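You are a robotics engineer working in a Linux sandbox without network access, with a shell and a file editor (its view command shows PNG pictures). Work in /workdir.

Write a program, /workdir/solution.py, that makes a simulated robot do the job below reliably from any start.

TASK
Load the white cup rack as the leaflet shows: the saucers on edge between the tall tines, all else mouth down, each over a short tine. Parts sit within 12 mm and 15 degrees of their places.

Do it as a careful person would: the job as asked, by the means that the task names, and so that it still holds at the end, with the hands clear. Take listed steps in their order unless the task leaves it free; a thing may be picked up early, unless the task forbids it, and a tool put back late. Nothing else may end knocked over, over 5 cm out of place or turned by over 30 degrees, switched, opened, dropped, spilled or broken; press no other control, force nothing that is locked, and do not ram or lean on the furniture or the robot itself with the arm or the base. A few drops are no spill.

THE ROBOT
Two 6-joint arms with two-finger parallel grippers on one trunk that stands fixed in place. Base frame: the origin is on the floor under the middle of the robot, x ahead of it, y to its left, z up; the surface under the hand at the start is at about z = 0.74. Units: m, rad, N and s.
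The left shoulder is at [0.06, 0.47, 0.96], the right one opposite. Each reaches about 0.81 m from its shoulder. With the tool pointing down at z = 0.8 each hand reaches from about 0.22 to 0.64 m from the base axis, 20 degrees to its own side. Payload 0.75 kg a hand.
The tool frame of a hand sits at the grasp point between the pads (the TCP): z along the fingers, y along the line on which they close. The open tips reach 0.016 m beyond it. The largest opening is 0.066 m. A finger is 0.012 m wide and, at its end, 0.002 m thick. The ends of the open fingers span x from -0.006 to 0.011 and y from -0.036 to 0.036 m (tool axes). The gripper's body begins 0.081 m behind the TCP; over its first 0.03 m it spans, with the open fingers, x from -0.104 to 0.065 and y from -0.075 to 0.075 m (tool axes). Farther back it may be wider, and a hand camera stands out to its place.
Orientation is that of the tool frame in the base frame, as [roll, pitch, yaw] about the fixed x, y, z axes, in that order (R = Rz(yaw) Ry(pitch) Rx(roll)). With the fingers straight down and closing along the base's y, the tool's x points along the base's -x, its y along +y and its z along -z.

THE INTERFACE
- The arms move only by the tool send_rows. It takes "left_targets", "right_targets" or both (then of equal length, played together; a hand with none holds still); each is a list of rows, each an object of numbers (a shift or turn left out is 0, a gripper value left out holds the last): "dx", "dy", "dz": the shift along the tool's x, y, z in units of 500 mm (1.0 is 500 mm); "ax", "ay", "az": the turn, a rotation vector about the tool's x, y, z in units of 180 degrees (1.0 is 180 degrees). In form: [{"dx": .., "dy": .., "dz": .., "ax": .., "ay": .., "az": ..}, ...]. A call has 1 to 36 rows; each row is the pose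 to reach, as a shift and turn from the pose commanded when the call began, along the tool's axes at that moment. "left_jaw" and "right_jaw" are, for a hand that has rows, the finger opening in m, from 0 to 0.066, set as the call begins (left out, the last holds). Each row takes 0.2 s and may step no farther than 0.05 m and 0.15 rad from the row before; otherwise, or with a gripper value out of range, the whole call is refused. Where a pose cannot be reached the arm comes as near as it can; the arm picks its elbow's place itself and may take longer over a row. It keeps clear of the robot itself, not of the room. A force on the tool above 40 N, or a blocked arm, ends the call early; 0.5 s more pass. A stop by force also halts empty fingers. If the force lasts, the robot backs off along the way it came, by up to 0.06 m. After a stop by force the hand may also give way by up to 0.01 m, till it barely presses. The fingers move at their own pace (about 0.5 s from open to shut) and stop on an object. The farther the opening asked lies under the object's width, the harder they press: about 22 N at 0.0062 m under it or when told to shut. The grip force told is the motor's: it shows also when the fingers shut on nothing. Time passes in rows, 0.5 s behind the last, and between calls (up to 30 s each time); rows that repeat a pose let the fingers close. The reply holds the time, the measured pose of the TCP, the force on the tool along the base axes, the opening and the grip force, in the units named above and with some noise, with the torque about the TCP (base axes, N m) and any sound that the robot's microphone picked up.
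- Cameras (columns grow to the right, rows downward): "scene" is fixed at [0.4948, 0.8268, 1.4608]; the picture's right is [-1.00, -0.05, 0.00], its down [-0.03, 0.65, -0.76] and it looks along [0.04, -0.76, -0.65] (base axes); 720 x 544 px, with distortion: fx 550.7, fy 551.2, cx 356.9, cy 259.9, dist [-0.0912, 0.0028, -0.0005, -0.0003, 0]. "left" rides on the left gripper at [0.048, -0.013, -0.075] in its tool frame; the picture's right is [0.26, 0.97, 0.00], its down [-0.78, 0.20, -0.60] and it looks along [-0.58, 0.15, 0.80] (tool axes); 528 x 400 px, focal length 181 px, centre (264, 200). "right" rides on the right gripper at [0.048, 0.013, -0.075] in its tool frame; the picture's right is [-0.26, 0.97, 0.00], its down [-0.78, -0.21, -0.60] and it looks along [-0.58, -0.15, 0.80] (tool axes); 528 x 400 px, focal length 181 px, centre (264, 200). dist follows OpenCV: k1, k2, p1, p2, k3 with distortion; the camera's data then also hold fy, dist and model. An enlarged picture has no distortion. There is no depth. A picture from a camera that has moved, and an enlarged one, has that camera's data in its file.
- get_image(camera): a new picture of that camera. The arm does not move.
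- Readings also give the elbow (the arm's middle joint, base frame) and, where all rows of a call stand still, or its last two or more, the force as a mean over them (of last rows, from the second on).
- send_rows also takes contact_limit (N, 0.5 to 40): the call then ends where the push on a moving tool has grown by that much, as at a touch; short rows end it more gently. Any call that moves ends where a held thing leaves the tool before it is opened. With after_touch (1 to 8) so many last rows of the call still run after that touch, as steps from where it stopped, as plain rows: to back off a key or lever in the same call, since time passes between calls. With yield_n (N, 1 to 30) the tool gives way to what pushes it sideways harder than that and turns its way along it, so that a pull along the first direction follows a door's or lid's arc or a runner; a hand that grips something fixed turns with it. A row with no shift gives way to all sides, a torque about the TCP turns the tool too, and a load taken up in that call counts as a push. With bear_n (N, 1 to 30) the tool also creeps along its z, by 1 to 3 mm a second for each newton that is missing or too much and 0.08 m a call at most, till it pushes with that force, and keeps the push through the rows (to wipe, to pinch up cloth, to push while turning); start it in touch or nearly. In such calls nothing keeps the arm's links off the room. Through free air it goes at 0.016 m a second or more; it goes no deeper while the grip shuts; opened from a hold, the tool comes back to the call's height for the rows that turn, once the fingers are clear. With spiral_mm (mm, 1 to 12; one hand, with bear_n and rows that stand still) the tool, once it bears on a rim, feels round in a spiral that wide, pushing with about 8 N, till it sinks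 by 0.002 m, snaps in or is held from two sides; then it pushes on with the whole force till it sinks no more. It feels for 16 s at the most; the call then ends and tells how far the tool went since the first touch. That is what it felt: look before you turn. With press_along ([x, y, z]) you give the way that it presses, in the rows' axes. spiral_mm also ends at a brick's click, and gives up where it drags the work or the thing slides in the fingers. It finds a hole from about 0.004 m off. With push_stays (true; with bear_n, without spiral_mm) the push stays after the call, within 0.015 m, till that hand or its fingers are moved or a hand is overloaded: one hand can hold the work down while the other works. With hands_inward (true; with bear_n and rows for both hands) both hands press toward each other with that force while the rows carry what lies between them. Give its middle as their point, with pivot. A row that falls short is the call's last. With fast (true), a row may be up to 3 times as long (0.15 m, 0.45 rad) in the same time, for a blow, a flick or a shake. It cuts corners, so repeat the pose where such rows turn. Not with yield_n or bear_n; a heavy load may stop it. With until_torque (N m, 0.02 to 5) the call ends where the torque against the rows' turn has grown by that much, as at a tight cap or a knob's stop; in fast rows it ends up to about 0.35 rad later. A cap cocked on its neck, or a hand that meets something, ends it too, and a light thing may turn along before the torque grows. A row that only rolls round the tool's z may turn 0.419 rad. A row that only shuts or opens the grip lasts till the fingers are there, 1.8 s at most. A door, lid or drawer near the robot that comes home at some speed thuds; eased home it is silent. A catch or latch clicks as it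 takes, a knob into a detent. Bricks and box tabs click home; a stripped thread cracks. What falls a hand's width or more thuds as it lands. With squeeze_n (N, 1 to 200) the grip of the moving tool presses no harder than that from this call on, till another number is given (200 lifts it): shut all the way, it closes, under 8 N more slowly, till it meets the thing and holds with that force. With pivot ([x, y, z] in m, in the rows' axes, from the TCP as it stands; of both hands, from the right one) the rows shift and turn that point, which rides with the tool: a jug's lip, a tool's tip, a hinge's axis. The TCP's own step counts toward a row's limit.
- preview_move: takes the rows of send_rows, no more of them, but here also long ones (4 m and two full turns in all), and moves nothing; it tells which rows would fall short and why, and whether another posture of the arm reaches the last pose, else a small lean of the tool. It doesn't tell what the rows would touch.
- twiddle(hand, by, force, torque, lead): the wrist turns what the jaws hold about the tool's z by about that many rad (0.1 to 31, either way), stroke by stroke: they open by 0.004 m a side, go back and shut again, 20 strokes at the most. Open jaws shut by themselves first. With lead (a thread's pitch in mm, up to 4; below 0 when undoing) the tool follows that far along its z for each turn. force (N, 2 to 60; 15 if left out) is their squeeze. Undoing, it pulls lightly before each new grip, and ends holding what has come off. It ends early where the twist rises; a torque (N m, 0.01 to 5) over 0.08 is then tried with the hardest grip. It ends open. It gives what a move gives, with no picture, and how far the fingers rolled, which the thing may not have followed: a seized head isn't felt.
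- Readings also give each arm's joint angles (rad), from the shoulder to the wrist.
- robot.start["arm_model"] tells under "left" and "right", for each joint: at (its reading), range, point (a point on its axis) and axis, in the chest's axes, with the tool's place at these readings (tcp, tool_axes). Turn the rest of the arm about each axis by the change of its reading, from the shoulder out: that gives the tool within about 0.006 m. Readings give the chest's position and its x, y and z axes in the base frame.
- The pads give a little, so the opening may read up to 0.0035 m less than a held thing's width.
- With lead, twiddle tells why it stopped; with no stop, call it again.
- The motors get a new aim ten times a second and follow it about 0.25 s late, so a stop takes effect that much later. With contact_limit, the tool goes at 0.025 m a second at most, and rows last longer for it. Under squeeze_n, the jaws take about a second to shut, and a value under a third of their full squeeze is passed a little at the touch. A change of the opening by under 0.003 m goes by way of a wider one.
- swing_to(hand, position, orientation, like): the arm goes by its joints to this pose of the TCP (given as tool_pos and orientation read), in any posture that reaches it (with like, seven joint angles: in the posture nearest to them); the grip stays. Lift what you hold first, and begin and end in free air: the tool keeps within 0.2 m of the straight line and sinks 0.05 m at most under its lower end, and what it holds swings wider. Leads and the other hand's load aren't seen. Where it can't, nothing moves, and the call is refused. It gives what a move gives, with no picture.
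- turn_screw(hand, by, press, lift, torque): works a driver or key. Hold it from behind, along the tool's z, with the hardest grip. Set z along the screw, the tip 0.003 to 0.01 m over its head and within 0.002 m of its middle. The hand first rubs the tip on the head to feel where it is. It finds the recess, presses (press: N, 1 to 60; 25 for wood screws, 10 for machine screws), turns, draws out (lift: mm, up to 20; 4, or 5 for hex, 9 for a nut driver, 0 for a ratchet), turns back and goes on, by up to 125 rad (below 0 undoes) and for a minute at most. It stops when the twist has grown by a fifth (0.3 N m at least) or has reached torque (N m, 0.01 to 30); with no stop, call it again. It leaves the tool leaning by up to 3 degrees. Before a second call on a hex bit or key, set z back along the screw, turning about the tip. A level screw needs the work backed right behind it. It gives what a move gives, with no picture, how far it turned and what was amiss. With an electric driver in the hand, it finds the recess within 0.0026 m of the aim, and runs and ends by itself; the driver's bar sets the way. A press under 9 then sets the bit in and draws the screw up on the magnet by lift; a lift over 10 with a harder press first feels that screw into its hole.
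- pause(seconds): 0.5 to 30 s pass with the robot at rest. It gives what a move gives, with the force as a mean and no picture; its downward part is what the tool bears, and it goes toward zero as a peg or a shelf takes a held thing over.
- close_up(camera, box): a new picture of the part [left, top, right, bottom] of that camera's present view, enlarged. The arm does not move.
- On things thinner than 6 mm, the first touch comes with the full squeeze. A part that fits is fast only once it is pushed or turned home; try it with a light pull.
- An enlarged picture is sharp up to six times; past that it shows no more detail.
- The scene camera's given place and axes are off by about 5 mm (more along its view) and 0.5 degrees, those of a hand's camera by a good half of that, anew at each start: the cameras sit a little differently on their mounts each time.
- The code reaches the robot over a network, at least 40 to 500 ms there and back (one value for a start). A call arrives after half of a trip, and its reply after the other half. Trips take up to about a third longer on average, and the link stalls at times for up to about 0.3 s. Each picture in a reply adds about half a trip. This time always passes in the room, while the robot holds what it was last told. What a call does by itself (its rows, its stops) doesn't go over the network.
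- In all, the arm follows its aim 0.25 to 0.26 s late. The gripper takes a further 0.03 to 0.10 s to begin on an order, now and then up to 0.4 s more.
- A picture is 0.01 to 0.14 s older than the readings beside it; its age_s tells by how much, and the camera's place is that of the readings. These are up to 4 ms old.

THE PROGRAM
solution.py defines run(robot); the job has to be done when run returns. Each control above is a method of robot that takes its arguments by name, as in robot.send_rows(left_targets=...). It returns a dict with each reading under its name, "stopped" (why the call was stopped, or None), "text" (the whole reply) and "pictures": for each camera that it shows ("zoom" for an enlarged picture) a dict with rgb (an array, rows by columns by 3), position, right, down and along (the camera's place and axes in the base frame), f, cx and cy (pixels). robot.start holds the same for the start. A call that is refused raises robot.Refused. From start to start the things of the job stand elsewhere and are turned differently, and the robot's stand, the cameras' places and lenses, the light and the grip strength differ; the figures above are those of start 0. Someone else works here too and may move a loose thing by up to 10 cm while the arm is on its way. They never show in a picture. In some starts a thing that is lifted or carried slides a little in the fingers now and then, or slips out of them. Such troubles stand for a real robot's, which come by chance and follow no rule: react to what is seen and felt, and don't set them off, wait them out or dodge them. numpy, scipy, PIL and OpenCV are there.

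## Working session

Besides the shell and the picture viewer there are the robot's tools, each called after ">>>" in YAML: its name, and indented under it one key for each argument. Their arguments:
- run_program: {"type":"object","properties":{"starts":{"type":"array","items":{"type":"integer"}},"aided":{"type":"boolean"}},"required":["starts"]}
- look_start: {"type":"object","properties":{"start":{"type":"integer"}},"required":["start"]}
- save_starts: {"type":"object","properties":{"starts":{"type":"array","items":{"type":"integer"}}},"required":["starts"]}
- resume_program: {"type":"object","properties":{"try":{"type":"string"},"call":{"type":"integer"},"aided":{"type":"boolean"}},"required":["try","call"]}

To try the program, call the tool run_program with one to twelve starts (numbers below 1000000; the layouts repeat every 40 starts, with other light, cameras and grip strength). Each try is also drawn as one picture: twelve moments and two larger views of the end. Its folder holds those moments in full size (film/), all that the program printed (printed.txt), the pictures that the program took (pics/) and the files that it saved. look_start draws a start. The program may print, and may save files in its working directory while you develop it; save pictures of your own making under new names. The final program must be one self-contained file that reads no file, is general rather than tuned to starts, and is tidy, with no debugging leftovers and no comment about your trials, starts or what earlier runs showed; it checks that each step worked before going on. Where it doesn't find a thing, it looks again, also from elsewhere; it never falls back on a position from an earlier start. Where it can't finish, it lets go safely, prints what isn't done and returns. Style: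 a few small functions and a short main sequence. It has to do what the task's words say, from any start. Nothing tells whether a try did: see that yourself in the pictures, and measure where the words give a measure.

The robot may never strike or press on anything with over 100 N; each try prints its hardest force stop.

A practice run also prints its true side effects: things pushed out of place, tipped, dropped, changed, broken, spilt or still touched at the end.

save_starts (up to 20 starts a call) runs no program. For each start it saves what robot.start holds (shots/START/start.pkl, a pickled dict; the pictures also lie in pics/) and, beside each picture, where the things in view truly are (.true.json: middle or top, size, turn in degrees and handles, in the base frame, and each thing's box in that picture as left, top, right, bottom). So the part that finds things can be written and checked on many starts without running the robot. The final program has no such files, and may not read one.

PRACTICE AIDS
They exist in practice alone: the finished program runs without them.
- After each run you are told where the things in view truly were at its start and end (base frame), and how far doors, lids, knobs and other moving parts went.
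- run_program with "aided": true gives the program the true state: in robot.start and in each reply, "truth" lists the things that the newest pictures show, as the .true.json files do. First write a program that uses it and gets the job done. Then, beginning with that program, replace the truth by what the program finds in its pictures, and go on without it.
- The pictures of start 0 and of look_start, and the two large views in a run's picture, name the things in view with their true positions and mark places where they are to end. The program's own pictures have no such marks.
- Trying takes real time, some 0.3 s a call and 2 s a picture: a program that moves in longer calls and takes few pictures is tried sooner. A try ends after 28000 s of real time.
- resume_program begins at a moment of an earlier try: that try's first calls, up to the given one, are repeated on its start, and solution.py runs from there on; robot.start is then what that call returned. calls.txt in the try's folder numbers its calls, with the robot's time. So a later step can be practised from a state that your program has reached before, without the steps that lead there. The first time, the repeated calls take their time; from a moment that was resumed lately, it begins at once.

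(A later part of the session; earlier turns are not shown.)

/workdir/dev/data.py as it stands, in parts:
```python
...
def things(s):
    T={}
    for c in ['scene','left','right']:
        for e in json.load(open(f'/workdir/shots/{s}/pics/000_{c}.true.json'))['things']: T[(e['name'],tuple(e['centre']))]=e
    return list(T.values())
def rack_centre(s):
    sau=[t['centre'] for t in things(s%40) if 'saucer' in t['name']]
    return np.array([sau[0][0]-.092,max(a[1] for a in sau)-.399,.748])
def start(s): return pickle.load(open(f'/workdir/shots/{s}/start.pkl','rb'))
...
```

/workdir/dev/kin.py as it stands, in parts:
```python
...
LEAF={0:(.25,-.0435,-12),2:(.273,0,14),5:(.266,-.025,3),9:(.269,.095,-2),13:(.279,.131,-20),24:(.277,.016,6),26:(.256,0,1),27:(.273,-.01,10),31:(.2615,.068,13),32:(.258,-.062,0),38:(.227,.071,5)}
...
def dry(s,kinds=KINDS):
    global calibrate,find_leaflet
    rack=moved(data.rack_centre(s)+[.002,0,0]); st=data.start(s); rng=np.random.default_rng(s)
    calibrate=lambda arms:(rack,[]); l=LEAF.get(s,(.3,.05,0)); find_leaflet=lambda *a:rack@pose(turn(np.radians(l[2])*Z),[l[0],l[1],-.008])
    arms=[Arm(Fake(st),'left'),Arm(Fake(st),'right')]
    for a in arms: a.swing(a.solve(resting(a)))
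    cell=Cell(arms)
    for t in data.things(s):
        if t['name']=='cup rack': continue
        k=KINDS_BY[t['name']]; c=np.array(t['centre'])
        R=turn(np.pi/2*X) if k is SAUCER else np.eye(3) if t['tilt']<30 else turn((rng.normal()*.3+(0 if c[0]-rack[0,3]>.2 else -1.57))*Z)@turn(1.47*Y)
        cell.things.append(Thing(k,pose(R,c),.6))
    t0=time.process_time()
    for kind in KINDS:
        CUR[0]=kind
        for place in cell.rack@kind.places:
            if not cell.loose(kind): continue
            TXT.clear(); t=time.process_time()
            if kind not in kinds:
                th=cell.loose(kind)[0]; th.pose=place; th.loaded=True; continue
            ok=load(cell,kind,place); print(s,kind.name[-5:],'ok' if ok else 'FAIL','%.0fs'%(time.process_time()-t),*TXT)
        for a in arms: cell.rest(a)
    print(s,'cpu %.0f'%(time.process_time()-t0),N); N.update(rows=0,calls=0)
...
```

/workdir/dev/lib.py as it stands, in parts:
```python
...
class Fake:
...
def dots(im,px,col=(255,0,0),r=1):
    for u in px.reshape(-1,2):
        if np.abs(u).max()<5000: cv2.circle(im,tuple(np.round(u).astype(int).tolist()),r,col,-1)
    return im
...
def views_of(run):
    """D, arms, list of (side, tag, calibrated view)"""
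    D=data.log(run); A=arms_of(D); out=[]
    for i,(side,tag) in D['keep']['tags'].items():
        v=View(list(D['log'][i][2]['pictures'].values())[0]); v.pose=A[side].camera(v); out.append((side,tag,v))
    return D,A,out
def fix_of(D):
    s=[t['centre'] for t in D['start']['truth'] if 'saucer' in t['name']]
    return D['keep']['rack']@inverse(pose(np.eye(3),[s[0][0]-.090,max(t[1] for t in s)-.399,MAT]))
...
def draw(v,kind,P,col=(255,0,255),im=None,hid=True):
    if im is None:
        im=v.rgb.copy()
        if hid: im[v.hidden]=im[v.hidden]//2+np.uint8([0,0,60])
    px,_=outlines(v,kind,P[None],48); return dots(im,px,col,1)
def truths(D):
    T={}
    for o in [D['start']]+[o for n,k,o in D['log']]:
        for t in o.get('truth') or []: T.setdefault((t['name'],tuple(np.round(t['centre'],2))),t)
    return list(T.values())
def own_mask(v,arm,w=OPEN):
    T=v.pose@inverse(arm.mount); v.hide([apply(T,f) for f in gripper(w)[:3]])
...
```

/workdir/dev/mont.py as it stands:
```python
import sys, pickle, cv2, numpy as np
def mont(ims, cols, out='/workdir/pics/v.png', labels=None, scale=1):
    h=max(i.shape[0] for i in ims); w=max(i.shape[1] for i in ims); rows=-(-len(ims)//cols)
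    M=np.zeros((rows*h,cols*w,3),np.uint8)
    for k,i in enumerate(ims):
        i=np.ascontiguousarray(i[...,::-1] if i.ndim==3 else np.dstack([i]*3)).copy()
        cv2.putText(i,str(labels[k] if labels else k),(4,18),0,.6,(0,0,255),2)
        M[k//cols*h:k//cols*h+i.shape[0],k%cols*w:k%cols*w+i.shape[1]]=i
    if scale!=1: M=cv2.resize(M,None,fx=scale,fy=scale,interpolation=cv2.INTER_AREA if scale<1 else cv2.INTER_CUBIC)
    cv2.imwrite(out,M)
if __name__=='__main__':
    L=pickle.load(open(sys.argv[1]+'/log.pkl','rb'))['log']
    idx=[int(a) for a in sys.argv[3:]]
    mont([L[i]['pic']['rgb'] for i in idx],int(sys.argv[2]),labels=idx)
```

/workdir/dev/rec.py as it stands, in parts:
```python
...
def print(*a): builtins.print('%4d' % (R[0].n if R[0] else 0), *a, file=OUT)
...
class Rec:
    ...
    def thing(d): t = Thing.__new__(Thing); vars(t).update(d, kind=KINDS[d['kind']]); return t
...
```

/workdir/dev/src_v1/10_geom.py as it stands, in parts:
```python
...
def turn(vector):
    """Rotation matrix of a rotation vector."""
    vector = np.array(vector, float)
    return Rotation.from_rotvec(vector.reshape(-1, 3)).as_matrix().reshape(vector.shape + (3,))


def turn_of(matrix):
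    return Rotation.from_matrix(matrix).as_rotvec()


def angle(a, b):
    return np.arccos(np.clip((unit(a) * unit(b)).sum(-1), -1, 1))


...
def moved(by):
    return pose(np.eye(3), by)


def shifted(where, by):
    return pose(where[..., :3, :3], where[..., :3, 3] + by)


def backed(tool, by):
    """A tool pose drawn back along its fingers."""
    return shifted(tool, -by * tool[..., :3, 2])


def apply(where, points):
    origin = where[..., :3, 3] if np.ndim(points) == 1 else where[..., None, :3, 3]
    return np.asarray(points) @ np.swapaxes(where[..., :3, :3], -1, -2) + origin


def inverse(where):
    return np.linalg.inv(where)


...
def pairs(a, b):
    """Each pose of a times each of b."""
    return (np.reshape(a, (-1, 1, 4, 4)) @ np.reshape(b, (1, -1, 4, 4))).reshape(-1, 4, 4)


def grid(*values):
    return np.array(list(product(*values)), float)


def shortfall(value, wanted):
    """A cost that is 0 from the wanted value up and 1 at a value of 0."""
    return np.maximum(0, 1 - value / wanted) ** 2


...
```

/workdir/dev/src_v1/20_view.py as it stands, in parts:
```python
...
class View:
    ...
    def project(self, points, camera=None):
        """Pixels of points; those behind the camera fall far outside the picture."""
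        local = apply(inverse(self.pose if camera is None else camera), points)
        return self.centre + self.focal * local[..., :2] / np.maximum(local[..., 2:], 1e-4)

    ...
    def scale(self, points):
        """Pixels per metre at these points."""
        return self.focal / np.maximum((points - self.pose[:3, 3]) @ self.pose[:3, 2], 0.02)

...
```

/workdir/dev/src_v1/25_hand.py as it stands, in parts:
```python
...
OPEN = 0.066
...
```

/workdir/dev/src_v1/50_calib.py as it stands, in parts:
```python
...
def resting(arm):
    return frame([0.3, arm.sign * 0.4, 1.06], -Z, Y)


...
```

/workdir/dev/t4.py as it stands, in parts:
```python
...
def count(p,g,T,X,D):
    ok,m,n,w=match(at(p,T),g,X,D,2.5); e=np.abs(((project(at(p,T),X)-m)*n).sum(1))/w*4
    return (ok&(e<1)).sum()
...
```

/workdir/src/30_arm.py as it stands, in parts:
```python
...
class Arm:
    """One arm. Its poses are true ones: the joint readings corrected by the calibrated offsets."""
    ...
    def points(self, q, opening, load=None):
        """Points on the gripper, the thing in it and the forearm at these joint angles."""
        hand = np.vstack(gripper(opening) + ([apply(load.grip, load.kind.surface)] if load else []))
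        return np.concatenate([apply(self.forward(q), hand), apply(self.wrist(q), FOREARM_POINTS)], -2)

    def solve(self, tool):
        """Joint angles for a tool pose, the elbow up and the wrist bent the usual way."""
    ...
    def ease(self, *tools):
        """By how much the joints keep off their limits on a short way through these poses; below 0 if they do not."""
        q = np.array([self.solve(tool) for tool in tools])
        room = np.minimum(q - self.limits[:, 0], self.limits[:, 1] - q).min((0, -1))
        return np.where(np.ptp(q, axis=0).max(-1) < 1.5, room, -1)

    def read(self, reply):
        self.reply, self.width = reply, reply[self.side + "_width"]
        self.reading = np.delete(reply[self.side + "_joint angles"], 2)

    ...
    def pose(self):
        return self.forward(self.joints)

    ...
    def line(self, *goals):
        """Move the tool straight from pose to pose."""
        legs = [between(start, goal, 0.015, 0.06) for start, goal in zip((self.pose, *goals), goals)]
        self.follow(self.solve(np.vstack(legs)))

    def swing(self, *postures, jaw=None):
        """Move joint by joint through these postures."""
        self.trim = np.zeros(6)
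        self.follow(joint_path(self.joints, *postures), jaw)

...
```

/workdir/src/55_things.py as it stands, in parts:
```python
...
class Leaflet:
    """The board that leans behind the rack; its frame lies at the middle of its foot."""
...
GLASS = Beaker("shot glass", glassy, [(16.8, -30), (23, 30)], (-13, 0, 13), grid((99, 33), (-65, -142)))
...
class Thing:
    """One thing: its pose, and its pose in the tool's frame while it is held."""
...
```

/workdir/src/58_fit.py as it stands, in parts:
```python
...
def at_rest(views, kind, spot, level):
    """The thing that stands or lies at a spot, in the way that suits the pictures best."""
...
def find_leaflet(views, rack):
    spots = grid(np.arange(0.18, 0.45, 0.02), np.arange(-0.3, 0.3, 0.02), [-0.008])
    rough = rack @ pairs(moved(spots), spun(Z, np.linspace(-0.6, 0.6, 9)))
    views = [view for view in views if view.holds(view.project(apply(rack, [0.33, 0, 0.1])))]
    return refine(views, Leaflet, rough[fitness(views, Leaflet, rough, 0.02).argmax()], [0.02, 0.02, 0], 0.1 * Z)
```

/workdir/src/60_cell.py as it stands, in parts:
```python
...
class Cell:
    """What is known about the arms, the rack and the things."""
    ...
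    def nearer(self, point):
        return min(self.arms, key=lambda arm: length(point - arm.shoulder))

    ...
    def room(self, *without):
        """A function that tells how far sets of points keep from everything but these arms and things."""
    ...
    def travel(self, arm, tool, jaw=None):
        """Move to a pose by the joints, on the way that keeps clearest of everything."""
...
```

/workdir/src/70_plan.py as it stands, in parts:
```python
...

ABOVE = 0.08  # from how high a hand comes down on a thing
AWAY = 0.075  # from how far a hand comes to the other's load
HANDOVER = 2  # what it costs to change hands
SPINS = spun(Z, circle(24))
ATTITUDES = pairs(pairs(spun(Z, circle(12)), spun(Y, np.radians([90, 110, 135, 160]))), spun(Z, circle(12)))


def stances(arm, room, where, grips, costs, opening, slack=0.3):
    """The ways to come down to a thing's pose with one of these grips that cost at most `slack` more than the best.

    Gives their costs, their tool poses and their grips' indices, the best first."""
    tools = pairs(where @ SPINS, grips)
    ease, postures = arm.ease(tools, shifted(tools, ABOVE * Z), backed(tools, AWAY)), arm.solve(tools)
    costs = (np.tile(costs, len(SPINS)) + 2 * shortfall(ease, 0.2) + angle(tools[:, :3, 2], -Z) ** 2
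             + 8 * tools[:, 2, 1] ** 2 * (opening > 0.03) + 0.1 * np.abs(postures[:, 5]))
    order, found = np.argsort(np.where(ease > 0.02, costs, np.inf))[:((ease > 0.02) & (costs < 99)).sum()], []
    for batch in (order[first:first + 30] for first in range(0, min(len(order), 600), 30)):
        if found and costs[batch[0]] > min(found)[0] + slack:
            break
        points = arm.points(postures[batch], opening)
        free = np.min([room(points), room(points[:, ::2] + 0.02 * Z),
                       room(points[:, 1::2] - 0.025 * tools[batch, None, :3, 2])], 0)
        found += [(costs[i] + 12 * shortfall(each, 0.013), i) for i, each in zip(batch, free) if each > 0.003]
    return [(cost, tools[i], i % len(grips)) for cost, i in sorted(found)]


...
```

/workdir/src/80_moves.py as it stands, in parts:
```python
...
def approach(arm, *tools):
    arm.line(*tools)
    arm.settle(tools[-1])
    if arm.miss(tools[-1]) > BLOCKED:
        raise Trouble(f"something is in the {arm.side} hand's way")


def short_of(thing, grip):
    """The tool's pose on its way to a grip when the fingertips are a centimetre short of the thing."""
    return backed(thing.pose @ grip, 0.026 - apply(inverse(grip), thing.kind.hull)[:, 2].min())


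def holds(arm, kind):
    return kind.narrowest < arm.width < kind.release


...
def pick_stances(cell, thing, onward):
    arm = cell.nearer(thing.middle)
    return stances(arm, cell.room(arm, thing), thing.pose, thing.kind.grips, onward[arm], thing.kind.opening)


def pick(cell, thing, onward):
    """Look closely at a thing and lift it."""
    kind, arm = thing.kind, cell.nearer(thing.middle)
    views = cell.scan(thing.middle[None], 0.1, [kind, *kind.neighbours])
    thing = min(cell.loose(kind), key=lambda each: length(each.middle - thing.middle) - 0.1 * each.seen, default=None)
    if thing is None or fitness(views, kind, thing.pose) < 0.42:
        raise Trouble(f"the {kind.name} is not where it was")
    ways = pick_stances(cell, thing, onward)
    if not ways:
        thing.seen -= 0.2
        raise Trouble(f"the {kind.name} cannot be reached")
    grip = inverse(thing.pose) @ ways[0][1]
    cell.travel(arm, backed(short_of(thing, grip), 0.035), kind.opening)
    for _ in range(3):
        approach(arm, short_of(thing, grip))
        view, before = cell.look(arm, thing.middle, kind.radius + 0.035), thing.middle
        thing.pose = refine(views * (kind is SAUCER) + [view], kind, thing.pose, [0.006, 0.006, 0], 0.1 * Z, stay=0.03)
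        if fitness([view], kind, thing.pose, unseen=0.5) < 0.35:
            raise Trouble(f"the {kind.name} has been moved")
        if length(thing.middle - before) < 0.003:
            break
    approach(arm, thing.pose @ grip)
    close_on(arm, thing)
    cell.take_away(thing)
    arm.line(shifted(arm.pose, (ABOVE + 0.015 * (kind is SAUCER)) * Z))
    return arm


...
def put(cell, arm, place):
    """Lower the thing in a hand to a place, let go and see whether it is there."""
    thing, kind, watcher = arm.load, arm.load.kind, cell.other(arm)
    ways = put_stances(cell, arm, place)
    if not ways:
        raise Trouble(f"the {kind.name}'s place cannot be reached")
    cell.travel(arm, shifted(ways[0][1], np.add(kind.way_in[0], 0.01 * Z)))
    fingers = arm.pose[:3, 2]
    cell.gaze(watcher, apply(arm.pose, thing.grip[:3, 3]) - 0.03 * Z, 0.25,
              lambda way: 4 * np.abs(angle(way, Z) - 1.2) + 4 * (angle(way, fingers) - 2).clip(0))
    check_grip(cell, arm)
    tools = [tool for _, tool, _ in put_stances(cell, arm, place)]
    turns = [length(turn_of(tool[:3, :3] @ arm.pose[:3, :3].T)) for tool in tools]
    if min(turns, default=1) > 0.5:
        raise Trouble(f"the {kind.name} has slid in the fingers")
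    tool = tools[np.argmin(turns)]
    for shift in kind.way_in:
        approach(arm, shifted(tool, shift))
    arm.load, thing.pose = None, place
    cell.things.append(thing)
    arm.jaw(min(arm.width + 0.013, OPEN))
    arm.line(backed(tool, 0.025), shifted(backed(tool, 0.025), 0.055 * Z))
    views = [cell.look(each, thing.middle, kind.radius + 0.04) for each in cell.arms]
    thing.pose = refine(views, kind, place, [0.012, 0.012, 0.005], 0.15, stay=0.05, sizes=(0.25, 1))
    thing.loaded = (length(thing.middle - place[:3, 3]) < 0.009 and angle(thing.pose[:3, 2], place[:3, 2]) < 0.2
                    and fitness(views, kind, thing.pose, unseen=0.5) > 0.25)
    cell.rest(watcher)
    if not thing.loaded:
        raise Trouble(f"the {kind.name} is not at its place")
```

```bash
cd /workdir; export OMP_NUM_THREADS=1 OPENBLAS_NUM_THREADS=1
cat dev/data.py; cat > dev/t40.py <<'E'
exec(open('/workdir/dev/lib.py').read())
for s in range(40):
    rc=data.rack_centre(s)
    L=[t for t in data.things(s) if t['name']=='shot glass']
    print(s,rc[:2].round(2),*['(%d,%d%s)'%(1000*(t['centre'][0]-rc[0]),1000*(t['centre'][1]-rc[1]),' L%d'%t['yaw'] if t['tilt']>30 else '') for t in L])
E
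python3 dev/t40.py
```

```text
import json, pickle, numpy as np
def things(s):
    T={}
    for c in ['scene','left','right']:
        for e in json.load(open(f'/workdir/shots/{s}/pics/000_{c}.true.json'))['things']: T[(e['name'],tuple(e['centre']))]=e
    return list(T.values())
def rack_centre(s):
    sau=[t['centre'] for t in things(s%40) if 'saucer' in t['name']]
    return np.array([sau[0][0]-.092,max(a[1] for a in sau)-.399,.748])
def start(s): return pickle.load(open(f'/workdir/shots/{s}/start.pkl','rb'))
def log(run): return pickle.load(open(f'/workdir/runs/{run}/log.pkl','rb'))
0 [0.53 0.05] (129,-241) (251,-333 L104) (44,-275) (100,-496)
1 [0.43 0.  ] (175,-433) (69,-509 L13) (138,-246) (272,-287)
2 [ 0.53 -0.1 ] (253,-427 L93) (95,-295) (-92,-500) (57,-401)
3 [ 0.53 -0.05] (147,-380) (-48,-499 L16) (146,-494) (34,-415)
4 [0.43 0.05] (101,-366) (244,-255) (242,-427) (-143,-471)
5 [0.53 0.05] (162,-337) (-182,-496 L165) (27,-431) (186,-508 L18)
6 [ 0.48 -0.05] (104,-343) (53,-501 L1) (-106,-478) (257,-353)
7 [ 0.43 -0.05] (74,-251) (287,-378) (24,-484 L-23) (-132,-480)
8 [ 0.43 -0.05] (140,-331) (37,-252) (94,-506 L-175) (217,-253)
9 [0.43 0.  ] (227,-36 L96) (-141,-512 L-171) (75,-308) (69,-466)
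10 [0.53 0.  ] (165,-340) (135,-476) (249,-292) (99,-246)
11 [0.48 0.  ] (157,-249) (-31,-501 L-9) (291,-300) (49,-305)
12 [ 0.48 -0.05] (111,-248) (8,-501 L11) (285,-238) (134,-429)
13 [ 0.48 -0.05] (247,-336 L-95) (48,-338) (242,-460 L55) (59,-275)
14 [ 0.53 -0.1 ] (106,-239) (-59,-430) (145,-504 L-132) (106,-313)
15 [ 0.53 -0.05] (248,-256 L-62) (226,-439) (125,-385) (-79,-482)
16 [0.43 0.  ] (164,-492) (259,-258) (51,-416) (127,-347)
17 [ 0.53 -0.05] (255,-311) (36,-319) (87,-501 L7) (-151,-466)
18 [0.43 0.05] (208,-307) (71,-246) (25,-486) (134,-504 L6)
19 [0.48 0.05] (-22,-500) (140,-282) (68,-242) (178,-508 L5)
20 [0.48 0.05] (17,-494) (242,-373 L-85) (107,-349) (259,-248)
21 [ 0.43 -0.05] (43,-406) (242,-186 L-112) (125,-485) (249,-259)
22 [ 0.53 -0.05] (163,-270) (156,-356) (44,-330) (44,-412)
23 [ 0.53 -0.05] (240,-295) (-35,-511 L168) (87,-234) (229,-445)
24 [0.58 0.  ] (120,-322) (44,-275) (-49,-468)
25 [0.48 0.05] (165,-276) (220,-428) (122,-462) (25,-504 L-175)
26 [0.43 0.05] (328,-386) (227,-58 L-27) (264,-290)
27 [0.48 0.05] (193,-499 L-51) (159,-373) (253,-309 L79) (-12,-502 L1)
28 [ 0.53 -0.05] (159,-423) (2,-505) (221,-303) (-130,-505 L-173)
29 [ 0.43 -0.05] (153,-301) (79,-434) (60,-325) (232,-294)
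30 [0.48 0.  ] (155,-286) (32,-239) (-101,-478) (-1,-424)
31 [ 0.53 -0.05] (77,-283) (252,-225 L-109) (105,-514) (145,-359)
32 [ 0.43 -0.05] (-62,-494) (246,-333) (225,-90 L-30) (74,-387)
33 [0.53 0.05] (249,-373 L80) (114,-428) (67,-231) (-127,-479)
34 [ 0.48 -0.1 ] (29,-364) (-72,-471) (125,-409) (263,-357)
35 [ 0.48 -0.1 ] (163,-424) (255,-320 L83) (239,-191 L93) (-3,-508)
36 [ 0.43 -0.05] (246,-276 L-121) (-48,-461) (282,-368) (45,-275)
37 [0.48 0.05] (125,-381) (60,-286) (31,-498 L8) (132,-502)
38 [0.48 0.  ] (246,-290 L-84) (178,-482 L34) (-134,-496 L-175) (24,-255)
39 [0.48 0.  ] (57,-501 L180) (142,-291) (114,-358) (-57,-503)
```

```bash
cd /workdir; export OMP_NUM_THREADS=1 OPENBLAS_NUM_THREADS=1
cat > dev/t41.py <<'E'
exec(open('/workdir/dev/lib.py').read())
import time
for s in (0,2,5,9,13,21,24,26,27,31,32,38):
    run='012_start%d'%s
    D,A,V=views_of(run); rack=D['keep']['rack']; fix=fix_of(D)
    for side,tag,v in V: own_mask(v,A[side])
    if s==0: print([ (side,tag) for side,tag,v in V if 'cal' not in str(tag)][-20:])
    t0=time.time(); leaf=find_leaflet([v for side,tag,v in V][:25],rack); l=inverse(rack)@leaf
    print(s,'leaflet',(1000*l[:3,3]).round(),np.degrees(turn_of(l[:3,:3])[2]).round(),'%.1fs'%(time.time()-t0))
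    for t in truths(D):
        if t['name']=='shot glass' and t['tilt']>30:
            p=apply(fix,t['centre'])
            vs=sorted((v for side,tag,v in V if side=='right' and v.holds(v.project(p),30)),key=lambda v:-v.scale(p))[:2]
            if not vs: print('  unseen',p); continue
            th=at_rest(vs,GLASS,p+[.004,-.003,0],rack[2,3]-.003)
            print('   ',(1000*apply(inverse(rack),p)).round(),'err',(1000*(th.middle-p)).round(1),'axis yaw %d tilt %d'%(np.degrees(np.arctan2(th.pose[1,2],th.pose[0,2])),np.degrees(angle(th.pose[:3,2],Z))),'truth yaw',t['yaw'],'seen %.2f under %.1f'%(th.seen,1000*(th.underside-rack[2,3])))
E
python3 dev/t41.py
```

```text
[('left', 'survey'), ('left', 'survey'), ('left', 'survey'), ('left', 'survey'), ('left', 'espresso cup'), ('left', 'espresso cup'), ('left', 'espresso saucer'), ('left', 'espresso saucer'), ('right', 'survey'), ('right', 'survey'), ('right', 'survey'), ('right', 'survey'), ('right', 'shot glass'), ('right', 'shot glass'), ('right', 'shot glass'), ('right', 'shot glass'), ('right', 'shot glass'), ('right', 'shot glass'), ('right', 'shot glass')]
0 leaflet [250. -45.  -8.] -11.0 0.7s
    [ 249. -334.   12.] err [ 1.2 -0.  -2.5] axis yaw 7 tilt 84 truth yaw 104.0 seen 0.80 under -10.4
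2 leaflet [272.  -1.  -8.] 14.0 0.6s
    [ 251. -427.   12.] err [-1.1 -2.7 -2. ] axis yaw 3 tilt 84 truth yaw 93.0 seen 0.81 under -9.8
5 leaflet [268. -25.  -8.] 3.0 0.8s
    [-184. -496.   12.] err [ 0.2  1.1 -1.6] axis yaw -107 tilt 84 truth yaw 165.0 seen 0.77 under -9.5
    [ 185. -508.   12.] err [0.8 0.2 0.2] axis yaw -64 tilt 84 truth yaw 18.0 seen 0.80 under -7.7
9 leaflet [267.  93.  -8.] -2.0 0.7s
    [226. -36.  12.] err [ 0.1 -1.4 -3.1] axis yaw 8 tilt 84 truth yaw 96.0 seen 0.72 under -10.9
    [-143. -512.   12.] err [-4.2 -0.3  0.1] axis yaw -83 tilt 84 truth yaw -171.0 seen 0.76 under -7.7
13 leaflet [278. 130.  -8.] -20.0 0.6s
    [ 245. -337.   11.] err [ 3.1  1.5 -0.4] axis yaw -5 tilt 84 truth yaw -95.0 seen 0.80 under -9.3
    [ 240. -461.   12.] err [2.  1.2 1.4] axis yaw -22 tilt 84 truth yaw 55.0 seen 0.79 under -6.5Traceback (most recent call last):
  File "/workdir/dev/t41.py", line 5, in <module>
    D,A,V=views_of(run); rack=D['keep']['rack']; fix=fix_of(D)
          ~~~~~~~~^^^^^
  File "<string>", line 23, in views_of
  File "<string>", line 19, in arms_of
KeyError: 'cal'
```

```bash
cd /workdir; export OMP_NUM_THREADS=1 OPENBLAS_NUM_THREADS=1
cat > dev/t42.py <<'E'
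exec(open('/workdir/dev/kin.py').read().split("if __name__")[0])
def cell_of(s):
    global calibrate,find_leaflet
    rack=moved(data.rack_centre(s)+[.002,0,0]); st=data.start(s)
    calibrate=lambda arms:(rack,[]); l=LEAF.get(s,(.3,.05,0)); find_leaflet=lambda *a:rack@pose(turn(np.radians(l[2])*Z),[l[0],l[1],-.008])
    arms=[Arm(Fake(st),'left'),Arm(Fake(st),'right')]
    for a in arms: a.swing(a.solve(resting(a)))
    return Cell(arms)
if __name__=='__main__':
  for s in range(40):
    rc=data.rack_centre(s)
    for t in data.things(s):
        if t['name']=='shot glass' and np.hypot(t['centre'][0]-.06,t['centre'][1]+.47)>.69:
            cell=cell_of(s); arm=cell.arms[1]; out=[]
            for yaw in (-30,-15,0,15,30) if t['tilt']>30 else [0]:
                th=Thing(GLASS,pose(turn(np.radians(yaw)*Z)@turn(1.47*Y) if t['tilt']>30 else np.eye(3),t['centre']),.7); cell.things=[th]
                w=stances(arm,cell.room(arm,th),th.pose,GLASS.grips,GLASS.grip_costs,OPEN)
                tools=pairs(th.pose@SPINS,GLASS.grips); e=arm.ease(tools)
                out.append('%d:'%yaw+('c%.1f f%d t%d'%(w[0][0],1000*cell.room(arm,th)(arm.points(arm.solve(w[0][1]),OPEN)),np.degrees(angle(w[0][1][:3,2],-Z))) if w else 'none(e%.2f)'%e.max()))
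            print(s,np.round(t['centre'],3),'L' if t['tilt']>30 else 'U','r%.3f'%np.hypot(t['centre'][0]-.06,t['centre'][1]+.47),*out)
E
python3 dev/t42.py
```

```text
0 [ 0.779 -0.284  0.76 ] L r0.743 -30:none(e0.02) -15:none(e0.02) 0:none(e0.03) 15:none(e0.04) 30:none(e0.03)
2 [ 0.781 -0.527  0.76 ] L r0.723 -30:c3.5 f9 t50 -15:none(e0.10) 0:none(e0.10) 15:c2.8 f10 t50 30:none(e0.07)
9 [ 0.656 -0.036  0.76 ] L r0.737 -30:none(e0.03) -15:none(e0.03) 0:none(e0.04) 15:none(e0.05) 30:none(e0.05)
10 [ 0.777 -0.292  0.77 ] U r0.739 0:c2.7 f34 t59
11 [ 0.769 -0.3    0.77 ] U r0.729 0:c1.9 f33 t45
12 [ 0.763 -0.289  0.77 ] U r0.726 0:c1.8 f33 t45
15 [ 0.776 -0.307  0.76 ] L r0.734 -30:none(e0.05) -15:none(e0.06) 0:none(e0.07) 15:none(e0.07) 30:c3.4 f9 t50
15 [ 0.755 -0.49   0.77 ] U r0.695 0:c0.9 f20 t45
17 [ 0.783 -0.362  0.77 ] U r0.731 0:c2.2 f33 t45
20 [ 0.737 -0.198  0.77 ] U r0.730 0:c2.0 f33 t45
23 [ 0.768 -0.346  0.77 ] U r0.719 0:c1.4 f20 t45
23 [ 0.758 -0.496  0.77 ] U r0.698 0:c0.8 f20 t45
26 [ 0.757 -0.336  0.77 ] U r0.710 0:c1.3 f20 t45
26 [ 0.656 -0.009  0.766] L r0.753 -30:none(e-0.05) -15:none(e-0.03) 0:none(e-0.00) 15:none(e0.00) 30:none(e0.01)
27 [ 0.731 -0.259  0.76 ] L r0.703 -30:none(e0.14) -15:c2.8 f10 t50 0:c1.9 f10 t50 15:c2.0 f10 t35 30:c2.3 f10 t35
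28 [ 0.75  -0.354  0.77 ] U r0.700 0:c1.0 f20 t45
31 [ 0.78  -0.276  0.76 ] L r0.746 -30:none(e0.01) -15:none(e0.01) 0:none(e0.02) 15:none(e0.03) 30:none(e0.02)
33 [ 0.777 -0.323  0.76 ] L r0.732 -30:none(e0.06) -15:none(e0.05) 0:none(e0.07) 15:none(e0.07) 30:c3.4 f9 t50
```

```bash
cd /workdir; export OMP_NUM_THREADS=1 OPENBLAS_NUM_THREADS=1
python3 - <<'E'
def sub(f,a,b):
    s=open(f).read(); assert s.count(a)==1,(f,a,s.count(a)); open(f,'w').write(s.replace(a,b))
sub('src/70_plan.py','''def stances(arm, room, where, grips, costs, opening, slack=0.3):
    """The ways to come down to a thing's pose with one of these grips that cost at most `slack` more than the best.

    Gives their costs, their tool poses and their grips' indices, the best first."""
    tools = pairs(where @ SPINS, grips)
    ease, postures = arm.ease(tools, shifted(tools, ABOVE * Z), backed(tools, AWAY)), arm.solve(tools)
    costs = (np.tile(costs, len(SPINS)) + 2 * shortfall(ease, 0.2) + angle(tools[:, :3, 2], -Z) ** 2
             + 8 * tools[:, 2, 1] ** 2 * (opening > 0.03) + 0.1 * np.abs(postures[:, 5]))
''','''def stances(arm, room, poses, grips, costs, opening, slack=0.3):
    """The ways to come down to a thing at one of these poses with one of these grips, up to `slack` above the cheapest.

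    Gives their costs, their tool poses and their grips' indices, the best first."""
    tools = pairs(pairs(poses, SPINS), grips)
    ease, postures = arm.ease(tools, backed(tools, CLEAR), shifted(backed(tools, CLEAR), ABOVE * Z)), arm.solve(tools)
    costs = (np.resize(costs, len(tools)) + 2 * shortfall(ease, 0.2) + angle(tools[:, :3, 2], -Z) ** 2
             + 8 * shortfall(1 - np.abs(tools[:, 2, 1]), 0.8) + 0.1 * np.abs(postures[:, 5]))
''')
sub('src/70_plan.py','0.025 * tools[batch','CLEAR * tools[batch')
sub('src/70_plan.py','''ABOVE = 0.08  # from how high a hand comes down on a thing
''','''ABOVE = 0.06  # from how high a hand comes down to a thing
CLEAR = 0.025  # how far it then goes along its fingers
''')
sub('src/70_plan.py','''ATTITUDES =''','''LEEWAY = pose(turn(grid((-0.09, 0, 0.09), (-0.09, 0, 0.09), np.linspace(-0.3, 0.3, 5))))  # the fingers take that up
ATTITUDES =''')
sub('src/80_moves.py','''    arm = cell.nearer(thing.middle)
    return stances(arm, cell.room(arm, thing), thing.pose, thing.kind.grips, onward[arm], thing.kind.opening)
''','''    """The ways to pick a thing up: with the fingers square to it if there are any."""
    kind, arm = thing.kind, cell.nearer(thing.middle)
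    room, askew = cell.room(arm, thing), shifted(LEEWAY @ pose(thing.pose[:3, :3]), thing.middle)
    return (stances(arm, room, thing.pose, kind.grips, onward[arm], kind.opening)
            or stances(arm, room, askew, kind.grips, onward[arm] + 1, kind.opening))
''')
E
sed -i 's/w=stances(arm,cell.room(arm,th),th.pose,GLASS.grips,GLASS.grip_costs,OPEN)/w=pick_stances(cell,th,{arm:GLASS.grip_costs})/' dev/t42.py; time python3 dev/t42.py
```

```text
0 [ 0.779 -0.284  0.76 ] L r0.743 -30:none(e0.02) -15:c4.7 f9 t50 0:c4.2 f11 t60 15:c4.5 f10 t60 30:c4.4 f10 t58
2 [ 0.781 -0.527  0.76 ] L r0.723 -30:c3.5 f9 t50 -15:c3.5 f9 t45 0:c3.3 f9 t45 15:c2.8 f10 t50 30:c3.6 f10 t50
9 [ 0.656 -0.036  0.76 ] L r0.737 -30:none(e0.03) -15:none(e0.03) 0:none(e0.04) 15:none(e0.05) 30:none(e0.05)
10 [ 0.777 -0.292  0.77 ] U r0.739 0:c2.7 f34 t59
11 [ 0.769 -0.3    0.77 ] U r0.729 0:c1.9 f33 t45
12 [ 0.763 -0.289  0.77 ] U r0.726 0:c1.6 f33 t45
15 [ 0.776 -0.307  0.76 ] L r0.734 -30:c8.5 f4 t48 -15:c3.9 f9 t45 0:c6.7 f5 t50 15:c3.8 f9 t45 30:c3.4 f9 t50
15 [ 0.755 -0.49   0.77 ] U r0.695 0:c0.8 f20 t45
17 [ 0.783 -0.362  0.77 ] U r0.731 0:c2.2 f33 t45
20 [ 0.737 -0.198  0.77 ] U r0.730 0:c2.0 f33 t45
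23 [ 0.768 -0.346  0.77 ] U r0.719 0:c1.3 f20 t45
23 [ 0.758 -0.496  0.77 ] U r0.698 0:c0.8 f20 t45
26 [ 0.757 -0.336  0.77 ] U r0.710 0:c1.0 f20 t45
26 [ 0.656 -0.009  0.766] L r0.753 -30:none(e-0.05) -15:none(e-0.03) 0:none(e-0.00) 15:none(e0.00) 30:none(e0.01)
27 [ 0.731 -0.259  0.76 ] L r0.703 -30:c3.5 f10 t50 -15:c2.8 f10 t50 0:c1.9 f10 t50 15:c2.0 f10 t35 30:c2.3 f10 t35
28 [ 0.75  -0.354  0.77 ] U r0.700 0:c1.0 f20 t45
31 [ 0.78  -0.276  0.76 ] L r0.746 -30:none(e0.01) -15:none(e0.01) 0:none(e0.02) 15:c9.7 f4 t59 30:c4.6 f10 t58
33 [ 0.777 -0.323  0.76 ] L r0.732 -30:c4.8 f9 t59 -15:c3.7 f9 t45 0:c3.6 f9 t45 15:c3.8 f9 t45 30:c3.4 f9 t50
real	0m21.954s
user	0m18.955s
sys	0m2.986s
```

```bash
cd /workdir; export OMP_NUM_THREADS=1 OPENBLAS_NUM_THREADS=1
cat dev/mont.py; cat > dev/t43.py <<'E'
exec(open('/workdir/dev/lib.py').read())
ims=[]
for s in (9,24,26,27,31,32,38):
    run='012_start%d'%s
    D,A,V=views_of(run); rack=D['keep']['rack']; fix=fix_of(D)
    for side,tag,v in V: own_mask(v,A[side])
    leaf=find_leaflet([v for side,tag,v in V][:25],rack); l=inverse(rack)@leaf
    print(s,'leaflet',(1000*l[:3,3]).round(),np.degrees(turn_of(l[:3,:3])[2]).round())
    for t in truths(D):
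        if t['name']=='shot glass' and t['tilt']>30 and t['centre'][0]>.62 and t['centre'][1]>-.4:
            p=apply(fix,t['centre'])
            vs=sorted((v for side,tag,v in V if side=='right' and v.holds(v.project(p),30)),key=lambda v:-v.scale(p))[:2]
            if not vs: print('  unseen',p); continue
            th=at_rest(vs,GLASS,p+[.004,-.003,0],rack[2,3]-.003)
            print('   ',(1000*apply(inverse(rack),p)).round(),'err',(1000*(th.middle-p)).round(1),'axis yaw %d tilt %d'%(np.degrees(np.arctan2(th.pose[1,2],th.pose[0,2])),np.degrees(angle(th.pose[:3,2],Z))),'truth yaw',t['yaw'],t['tilt'],'seen %.2f under %.1f'%(th.seen,1000*(th.underside-rack[2,3])))
            if s in (9,26,31,32):
                im=draw(vs[0],GLASS,th.pose,hid=False); dots(im,vs[0].project(apply(leaf,Leaflet.surface[::7])),(0,255,0),0); ims.append(im)
cv2.imwrite('/workdir/pics/v.png',np.vstack([np.hstack([cv2.resize(i,(660,500)) for i in ims[k:k+2]]) for k in (0,2)])[...,::-1])
E
python3 dev/t43.py
```

```text
import sys, pickle, cv2, numpy as np
def mont(ims, cols, out='/workdir/pics/v.png', labels=None, scale=1):
    h=max(i.shape[0] for i in ims); w=max(i.shape[1] for i in ims); rows=-(-len(ims)//cols)
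    M=np.zeros((rows*h,cols*w,3),np.uint8)
    for k,i in enumerate(ims):
        i=np.ascontiguousarray(i[...,::-1] if i.ndim==3 else np.dstack([i]*3)).copy()
        cv2.putText(i,str(labels[k] if labels else k),(4,18),0,.6,(0,0,255),2)
        M[k//cols*h:k//cols*h+i.shape[0],k%cols*w:k%cols*w+i.shape[1]]=i
    if scale!=1: M=cv2.resize(M,None,fx=scale,fy=scale,interpolation=cv2.INTER_AREA if scale<1 else cv2.INTER_CUBIC)
    cv2.imwrite(out,M)
if __name__=='__main__':
    L=pickle.load(open(sys.argv[1]+'/log.pkl','rb'))['log']
    idx=[int(a) for a in sys.argv[3:]]
    mont([L[i]['pic']['rgb'] for i in idx],int(sys.argv[2]),labels=idx)
9 leaflet [267.  93.  -8.] -2.0
    [226. -36.  12.] err [ 0.1 -1.4 -3.1] axis yaw 8 tilt 84 truth yaw 96.0 85 seen 0.72 under -10.9
24 leaflet [277.  16.  -8.] 6.0
26 leaflet [256.  -1.  -8.] 2.0
    [226. -59.  18.] err [ 1.6  1.4 -4.1] axis yaw 5 tilt 84 truth yaw -27.0 67 seen 0.67 under -6.0
27 leaflet [274. -10.  -8.] 9.0
    [ 251. -309.   12.] err [ 1.2 -0.9 -3.1] axis yaw -5 tilt 84 truth yaw 79.0 84 seen 0.80 under -10.9
31 leaflet [261.  67.  -8.] 12.0
    [ 250. -226.   12.] err [ 0.7 -0.5  0.5] axis yaw -9 tilt 84 truth yaw -109.0 84 seen 0.76 under -7.3
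32 leaflet [257. -62.  -8.] -0.0
    [224. -91.  18.] err [11.9  0.   4.5] axis yaw 8 tilt 84 truth yaw -30.0 67 seen 0.59 under 2.6
38 leaflet [228.  70.  -8.] 5.0
    [ 244. -290.   12.] err [ 0.3 -1.3 -0.5] axis yaw 0 tilt 84 truth yaw -84.0 84 seen 0.52 under -8.4
```

View /workdir/pics/v.png

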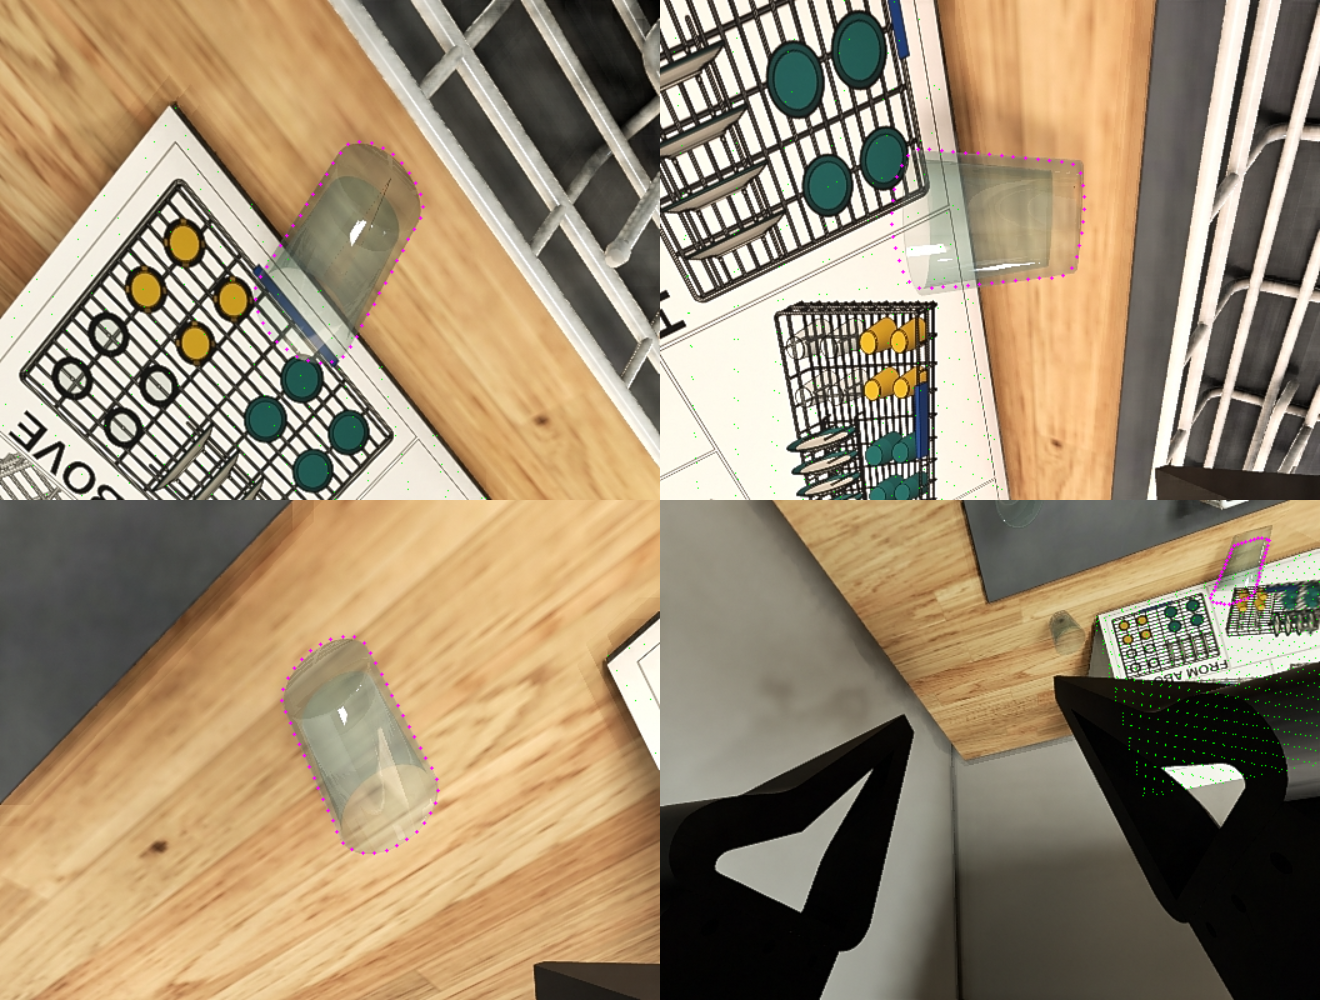

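```bash
cd /workdir; export OMP_NUM_THREADS=1 OPENBLAS_NUM_THREADS=1
python3 - <<'E'
def sub(f,a,b):
    s=open(f).read(); assert s.count(a)==1,(f,a,s.count(a)); open(f,'w').write(s.replace(a,b))
sub('src/70_plan.py','ABOVE = 0.06 ','ABOVE = 0.08 ')
sub('src/80_moves.py','''def holds(arm, kind):''','''def over(thing, grip):
    """The tool's pose on its way down to a grip when the fingertips are a centimetre above the thing."""
    near, top = backed(thing.pose @ grip, CLEAR), apply(thing.pose, thing.kind.hull)[:, 2].max()
    return shifted(near, max(0, top + 0.01 - apply(near, 0.016 * Z)[2]) * Z)


def holds(arm, kind):''')
sub('src/80_moves.py','''    cell.travel(arm, backed(short_of(thing, grip), 0.035), kind.opening)
    for _ in range(3):
        approach(arm, short_of(thing, grip))
''','''    cell.travel(arm, shifted(over(thing, grip), 0.03 * Z), kind.opening)
    for _ in range(3):
        approach(arm, over(thing, grip))
''')
sub('src/80_moves.py','''    approach(arm, thing.pose @ grip)
    close_on''','''    approach(arm, backed(thing.pose @ grip, CLEAR), thing.pose @ grip)
    close_on''')
sub('src/80_moves.py','''    arm.line(backed(tool, 0.025), shifted(backed(tool, 0.025), 0.055 * Z))''','''    arm.line(backed(tool, CLEAR), shifted(backed(tool, CLEAR), 0.055 * Z))''')
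sub('dev/kin.py',"turn((rng.normal()*.3+(0 if c[0]-rack[0,3]>.2 else -1.57))*Z)","turn((rng.normal()*.1+(0 if c[0]-rack[0,3]>.2 else -1.57))*Z)")
E
(python3 dev/kin.py 0 > /tmp/k0.txt 2>&1 &); python3 dev/kin.py 5 > /tmp/k5.txt 2>&1; sleep 15; cat /tmp/k0.txt /tmp/k5.txt | cut -c1-170
```

```text
0 aucer ok 2s l15@19 (c2.1 f19) put(c1.6 f10 t46)
0 aucer ok 1s l30@18 (c1.4 f11) put(c0.8 f14 t46)
0 aucer ok 1s l15@19 (c0.6 f13) put(c0.4 f15 t32)
0 aucer ok 1s l15@19 (c0.7 f19) put(c0.4 f15 t32)
0 o cup ok 11s l0/1@0 (c3.3 f13) [0.0] r135/-10@66 put(c1.0 f13 t45)
0 o cup ok 6s l0/2@0 (c5.0 f24) [0.2] r90/1@44 [0.2] l165/-10@79 put(c0.2 f12 t14)
0 o cup ok 5s l0/2@0 (c4.6 f14) [0.2] r90/2@70 [0.0] l180/-9@19 put(c0.1 f18 t0)
0 o cup ok 5s l0/2@0 (c6.1 f23) [1.8] r90/-9@46 [0.3] l180/-10@90 put(c2.1 f7 t0)
0 glass ok 10s r129/-12@45 (c5.7 f9) put(c1.6 f13 t50)
0 glass ok 4s r0/12@0 (c7.3 f34) [1.2] l90/12@44 [0.1] r150/-12@69 put(c1.1 f12 t30)
0 glass ok 4s r0/0@0 (c3.5 f25) [0.0] l135/-13@64 put(c1.2 f11 t44)
0 glass ok 3s r29/12@29 (c8.1 f16) [1.2] l74/-12@65 [1.5] r165/-12@80 put(c0.1 f12 t15)
0 g cup ok 9s r0/1@0 (c2.3 f18) [0.0] l149/0@59 put(c0.3 f13 t30)
0 g cup ok 4s r0/10@0 (c6.5 f26) [0.0] l134/-8@66 put(c5.2 f5 t45)
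0 g cup ok 4s r0/1@0 (c2.5 f18) [0.0] l165/-8@77 put(c0.1 f12 t15)
0 g cup ok 5s r0/10@0 (c8.2 f26) [0.4] l90/0@44 [0.4] r180/-7@69 put(c2.8 f6 t0)
0 cpu 76 {'rows': 4902, 'calls': 407}
5 aucer ok 2s l15@19 (c2.1 f19) put(c1.6 f10 t46)
5 aucer ok 1s l30@18 (c1.4 f11) put(c0.8 f14 t46)
5 aucer ok 1s l15@19 (c0.6 f13) put(c0.4 f15 t32)
5 aucer ok 1s l15@19 (c0.7 f19) put(c0.4 f15 t32)
5 o cup ok 8s l0/2@0 (c3.3 f13) [0.0] r135/-10@66 put(c1.0 f13 t45)
5 o cup ok 5s l0/2@0 (c5.0 f24) [0.2] r90/1@44 [0.2] l165/-9@79 put(c0.2 f12 t15)
5 o cup ok 5s l0/2@0 (c4.6 f22) [1.7] r90/-9@46 [0.3] l180/-10@90 put(c0.1 f18 t0)
5 o cup ok 5s l0/1@0 (c6.1 f23) [0.2] r89/1@44 [0.2] l165/-10@79 put(c1.3 f9 t15)
5 glass ok 9s r119/-12@35 (c3.9 f8) put(c1.9 f17 t60)
5 glass ok 5s r0/13@0 (c7.3 f28) [2.8] l104/13@37 [1.2] r149/-13@80 put(c1.1 f11 t30)
5 glass ok 4s r29/0@29 (c3.8 f23) [0.4] l135/-12@51 put(c1.2 f11 t45)
the shot glass cannot be reached
the shot glass cannot be reached
the shot glass cannot be reached
the shot glass cannot be reached
5 glass FAIL 13s
5 g cup ok 10s r0/1@0 (c2.3 f18) [0.0] l149/0@64 put(c0.3 f13 t30)
5 g cup ok 4s r0/9@0 (c5.6 f14) [0.4] l89/0@44 [0.4] r180/-7@69 put(c0.2 f14 t0)
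5 g cup ok 3s r0/1@0 (c2.5 f18) [0.1] l165/-7@79 put(c0.3 f15 t15)
5 g cup ok 5s r0/10@0 (c8.2 f27) [0.4] l90/0@44 [0.4] r180/-7@69 put(c2.8 f6 t0)
5 cpu 81 {'rows': 5080, 'calls': 421}
```

```bash
cd /workdir; export OMP_NUM_THREADS=1 OPENBLAS_NUM_THREADS=1
cat > dev/t44.py <<'E'
exec(open('/workdir/dev/t42.py').read().split("if __name__=='__main__':\n  for")[0])
s=5; cell=cell_of(s); arm=cell.arms[1]
for t in data.things(s):
    if t['name']=='shot glass' and t['tilt']>30:
      for yaw in (-107,-90,-64):
        th=Thing(GLASS,pose(turn(np.radians(yaw)*Z)@turn(1.47*Y),t['centre']),.7); cell.things=[th]
        w=pick_stances(cell,th,{arm:GLASS.grip_costs})
        tools=pairs(th.pose@SPINS,GLASS.grips); e=arm.ease(tools); e2=arm.ease(tools, backed(tools, CLEAR), shifted(backed(tools, CLEAR), ABOVE * Z))
        print(t['centre'],yaw,len(w),(e>.02).sum(),(e2>.02).sum(),w and (w[0][0],arm.solve(w[0][1])))
print(arm.limits.T)
E
python3 dev/t44.py
```

```text
[0.346, -0.446, 0.76] -107 21 894 746 (np.float64(0.30028839294553733), array([ 0.1569,  0.3099,  2.3156, -0.1692,  0.5669, -0.972 ]))
[0.346, -0.446, 0.76] -90 21 1044 753 (np.float64(0.32651599193721537), array([ 0.1641,  0.2975,  2.3404, -0.1981,  0.5288, -1.2343]))
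[0.346, -0.446, 0.76] -64 23 1017 740 (np.float64(0.34833098592937767), array([ 0.1448,  0.2788,  2.3742, -0.2145,  0.4671,  1.4524]))
[0.715, -0.458, 0.76] -107 1 135 123 (np.float64(7.923349220970094), array([-0.0258,  1.1651,  0.6181,  0.1036,  1.0707, -1.384 ]))
[0.715, -0.458, 0.76] -90 2 116 107 (np.float64(8.302172403142915), array([-0.0846,  1.1345,  0.7046,  0.3316,  1.0084, -1.5875]))
[0.715, -0.458, 0.76] -64 1 120 120 (np.float64(10.131091474017405), array([ 0.223 ,  1.179 ,  0.8379, -1.0622,  0.9489,  2.021 ]))
[[-2.9343 -1.6951  0.42   -2.9343  0.25   -2.9343]
 [ 2.9343  1.2217  2.9867  2.9343  1.9     2.9343]]
```

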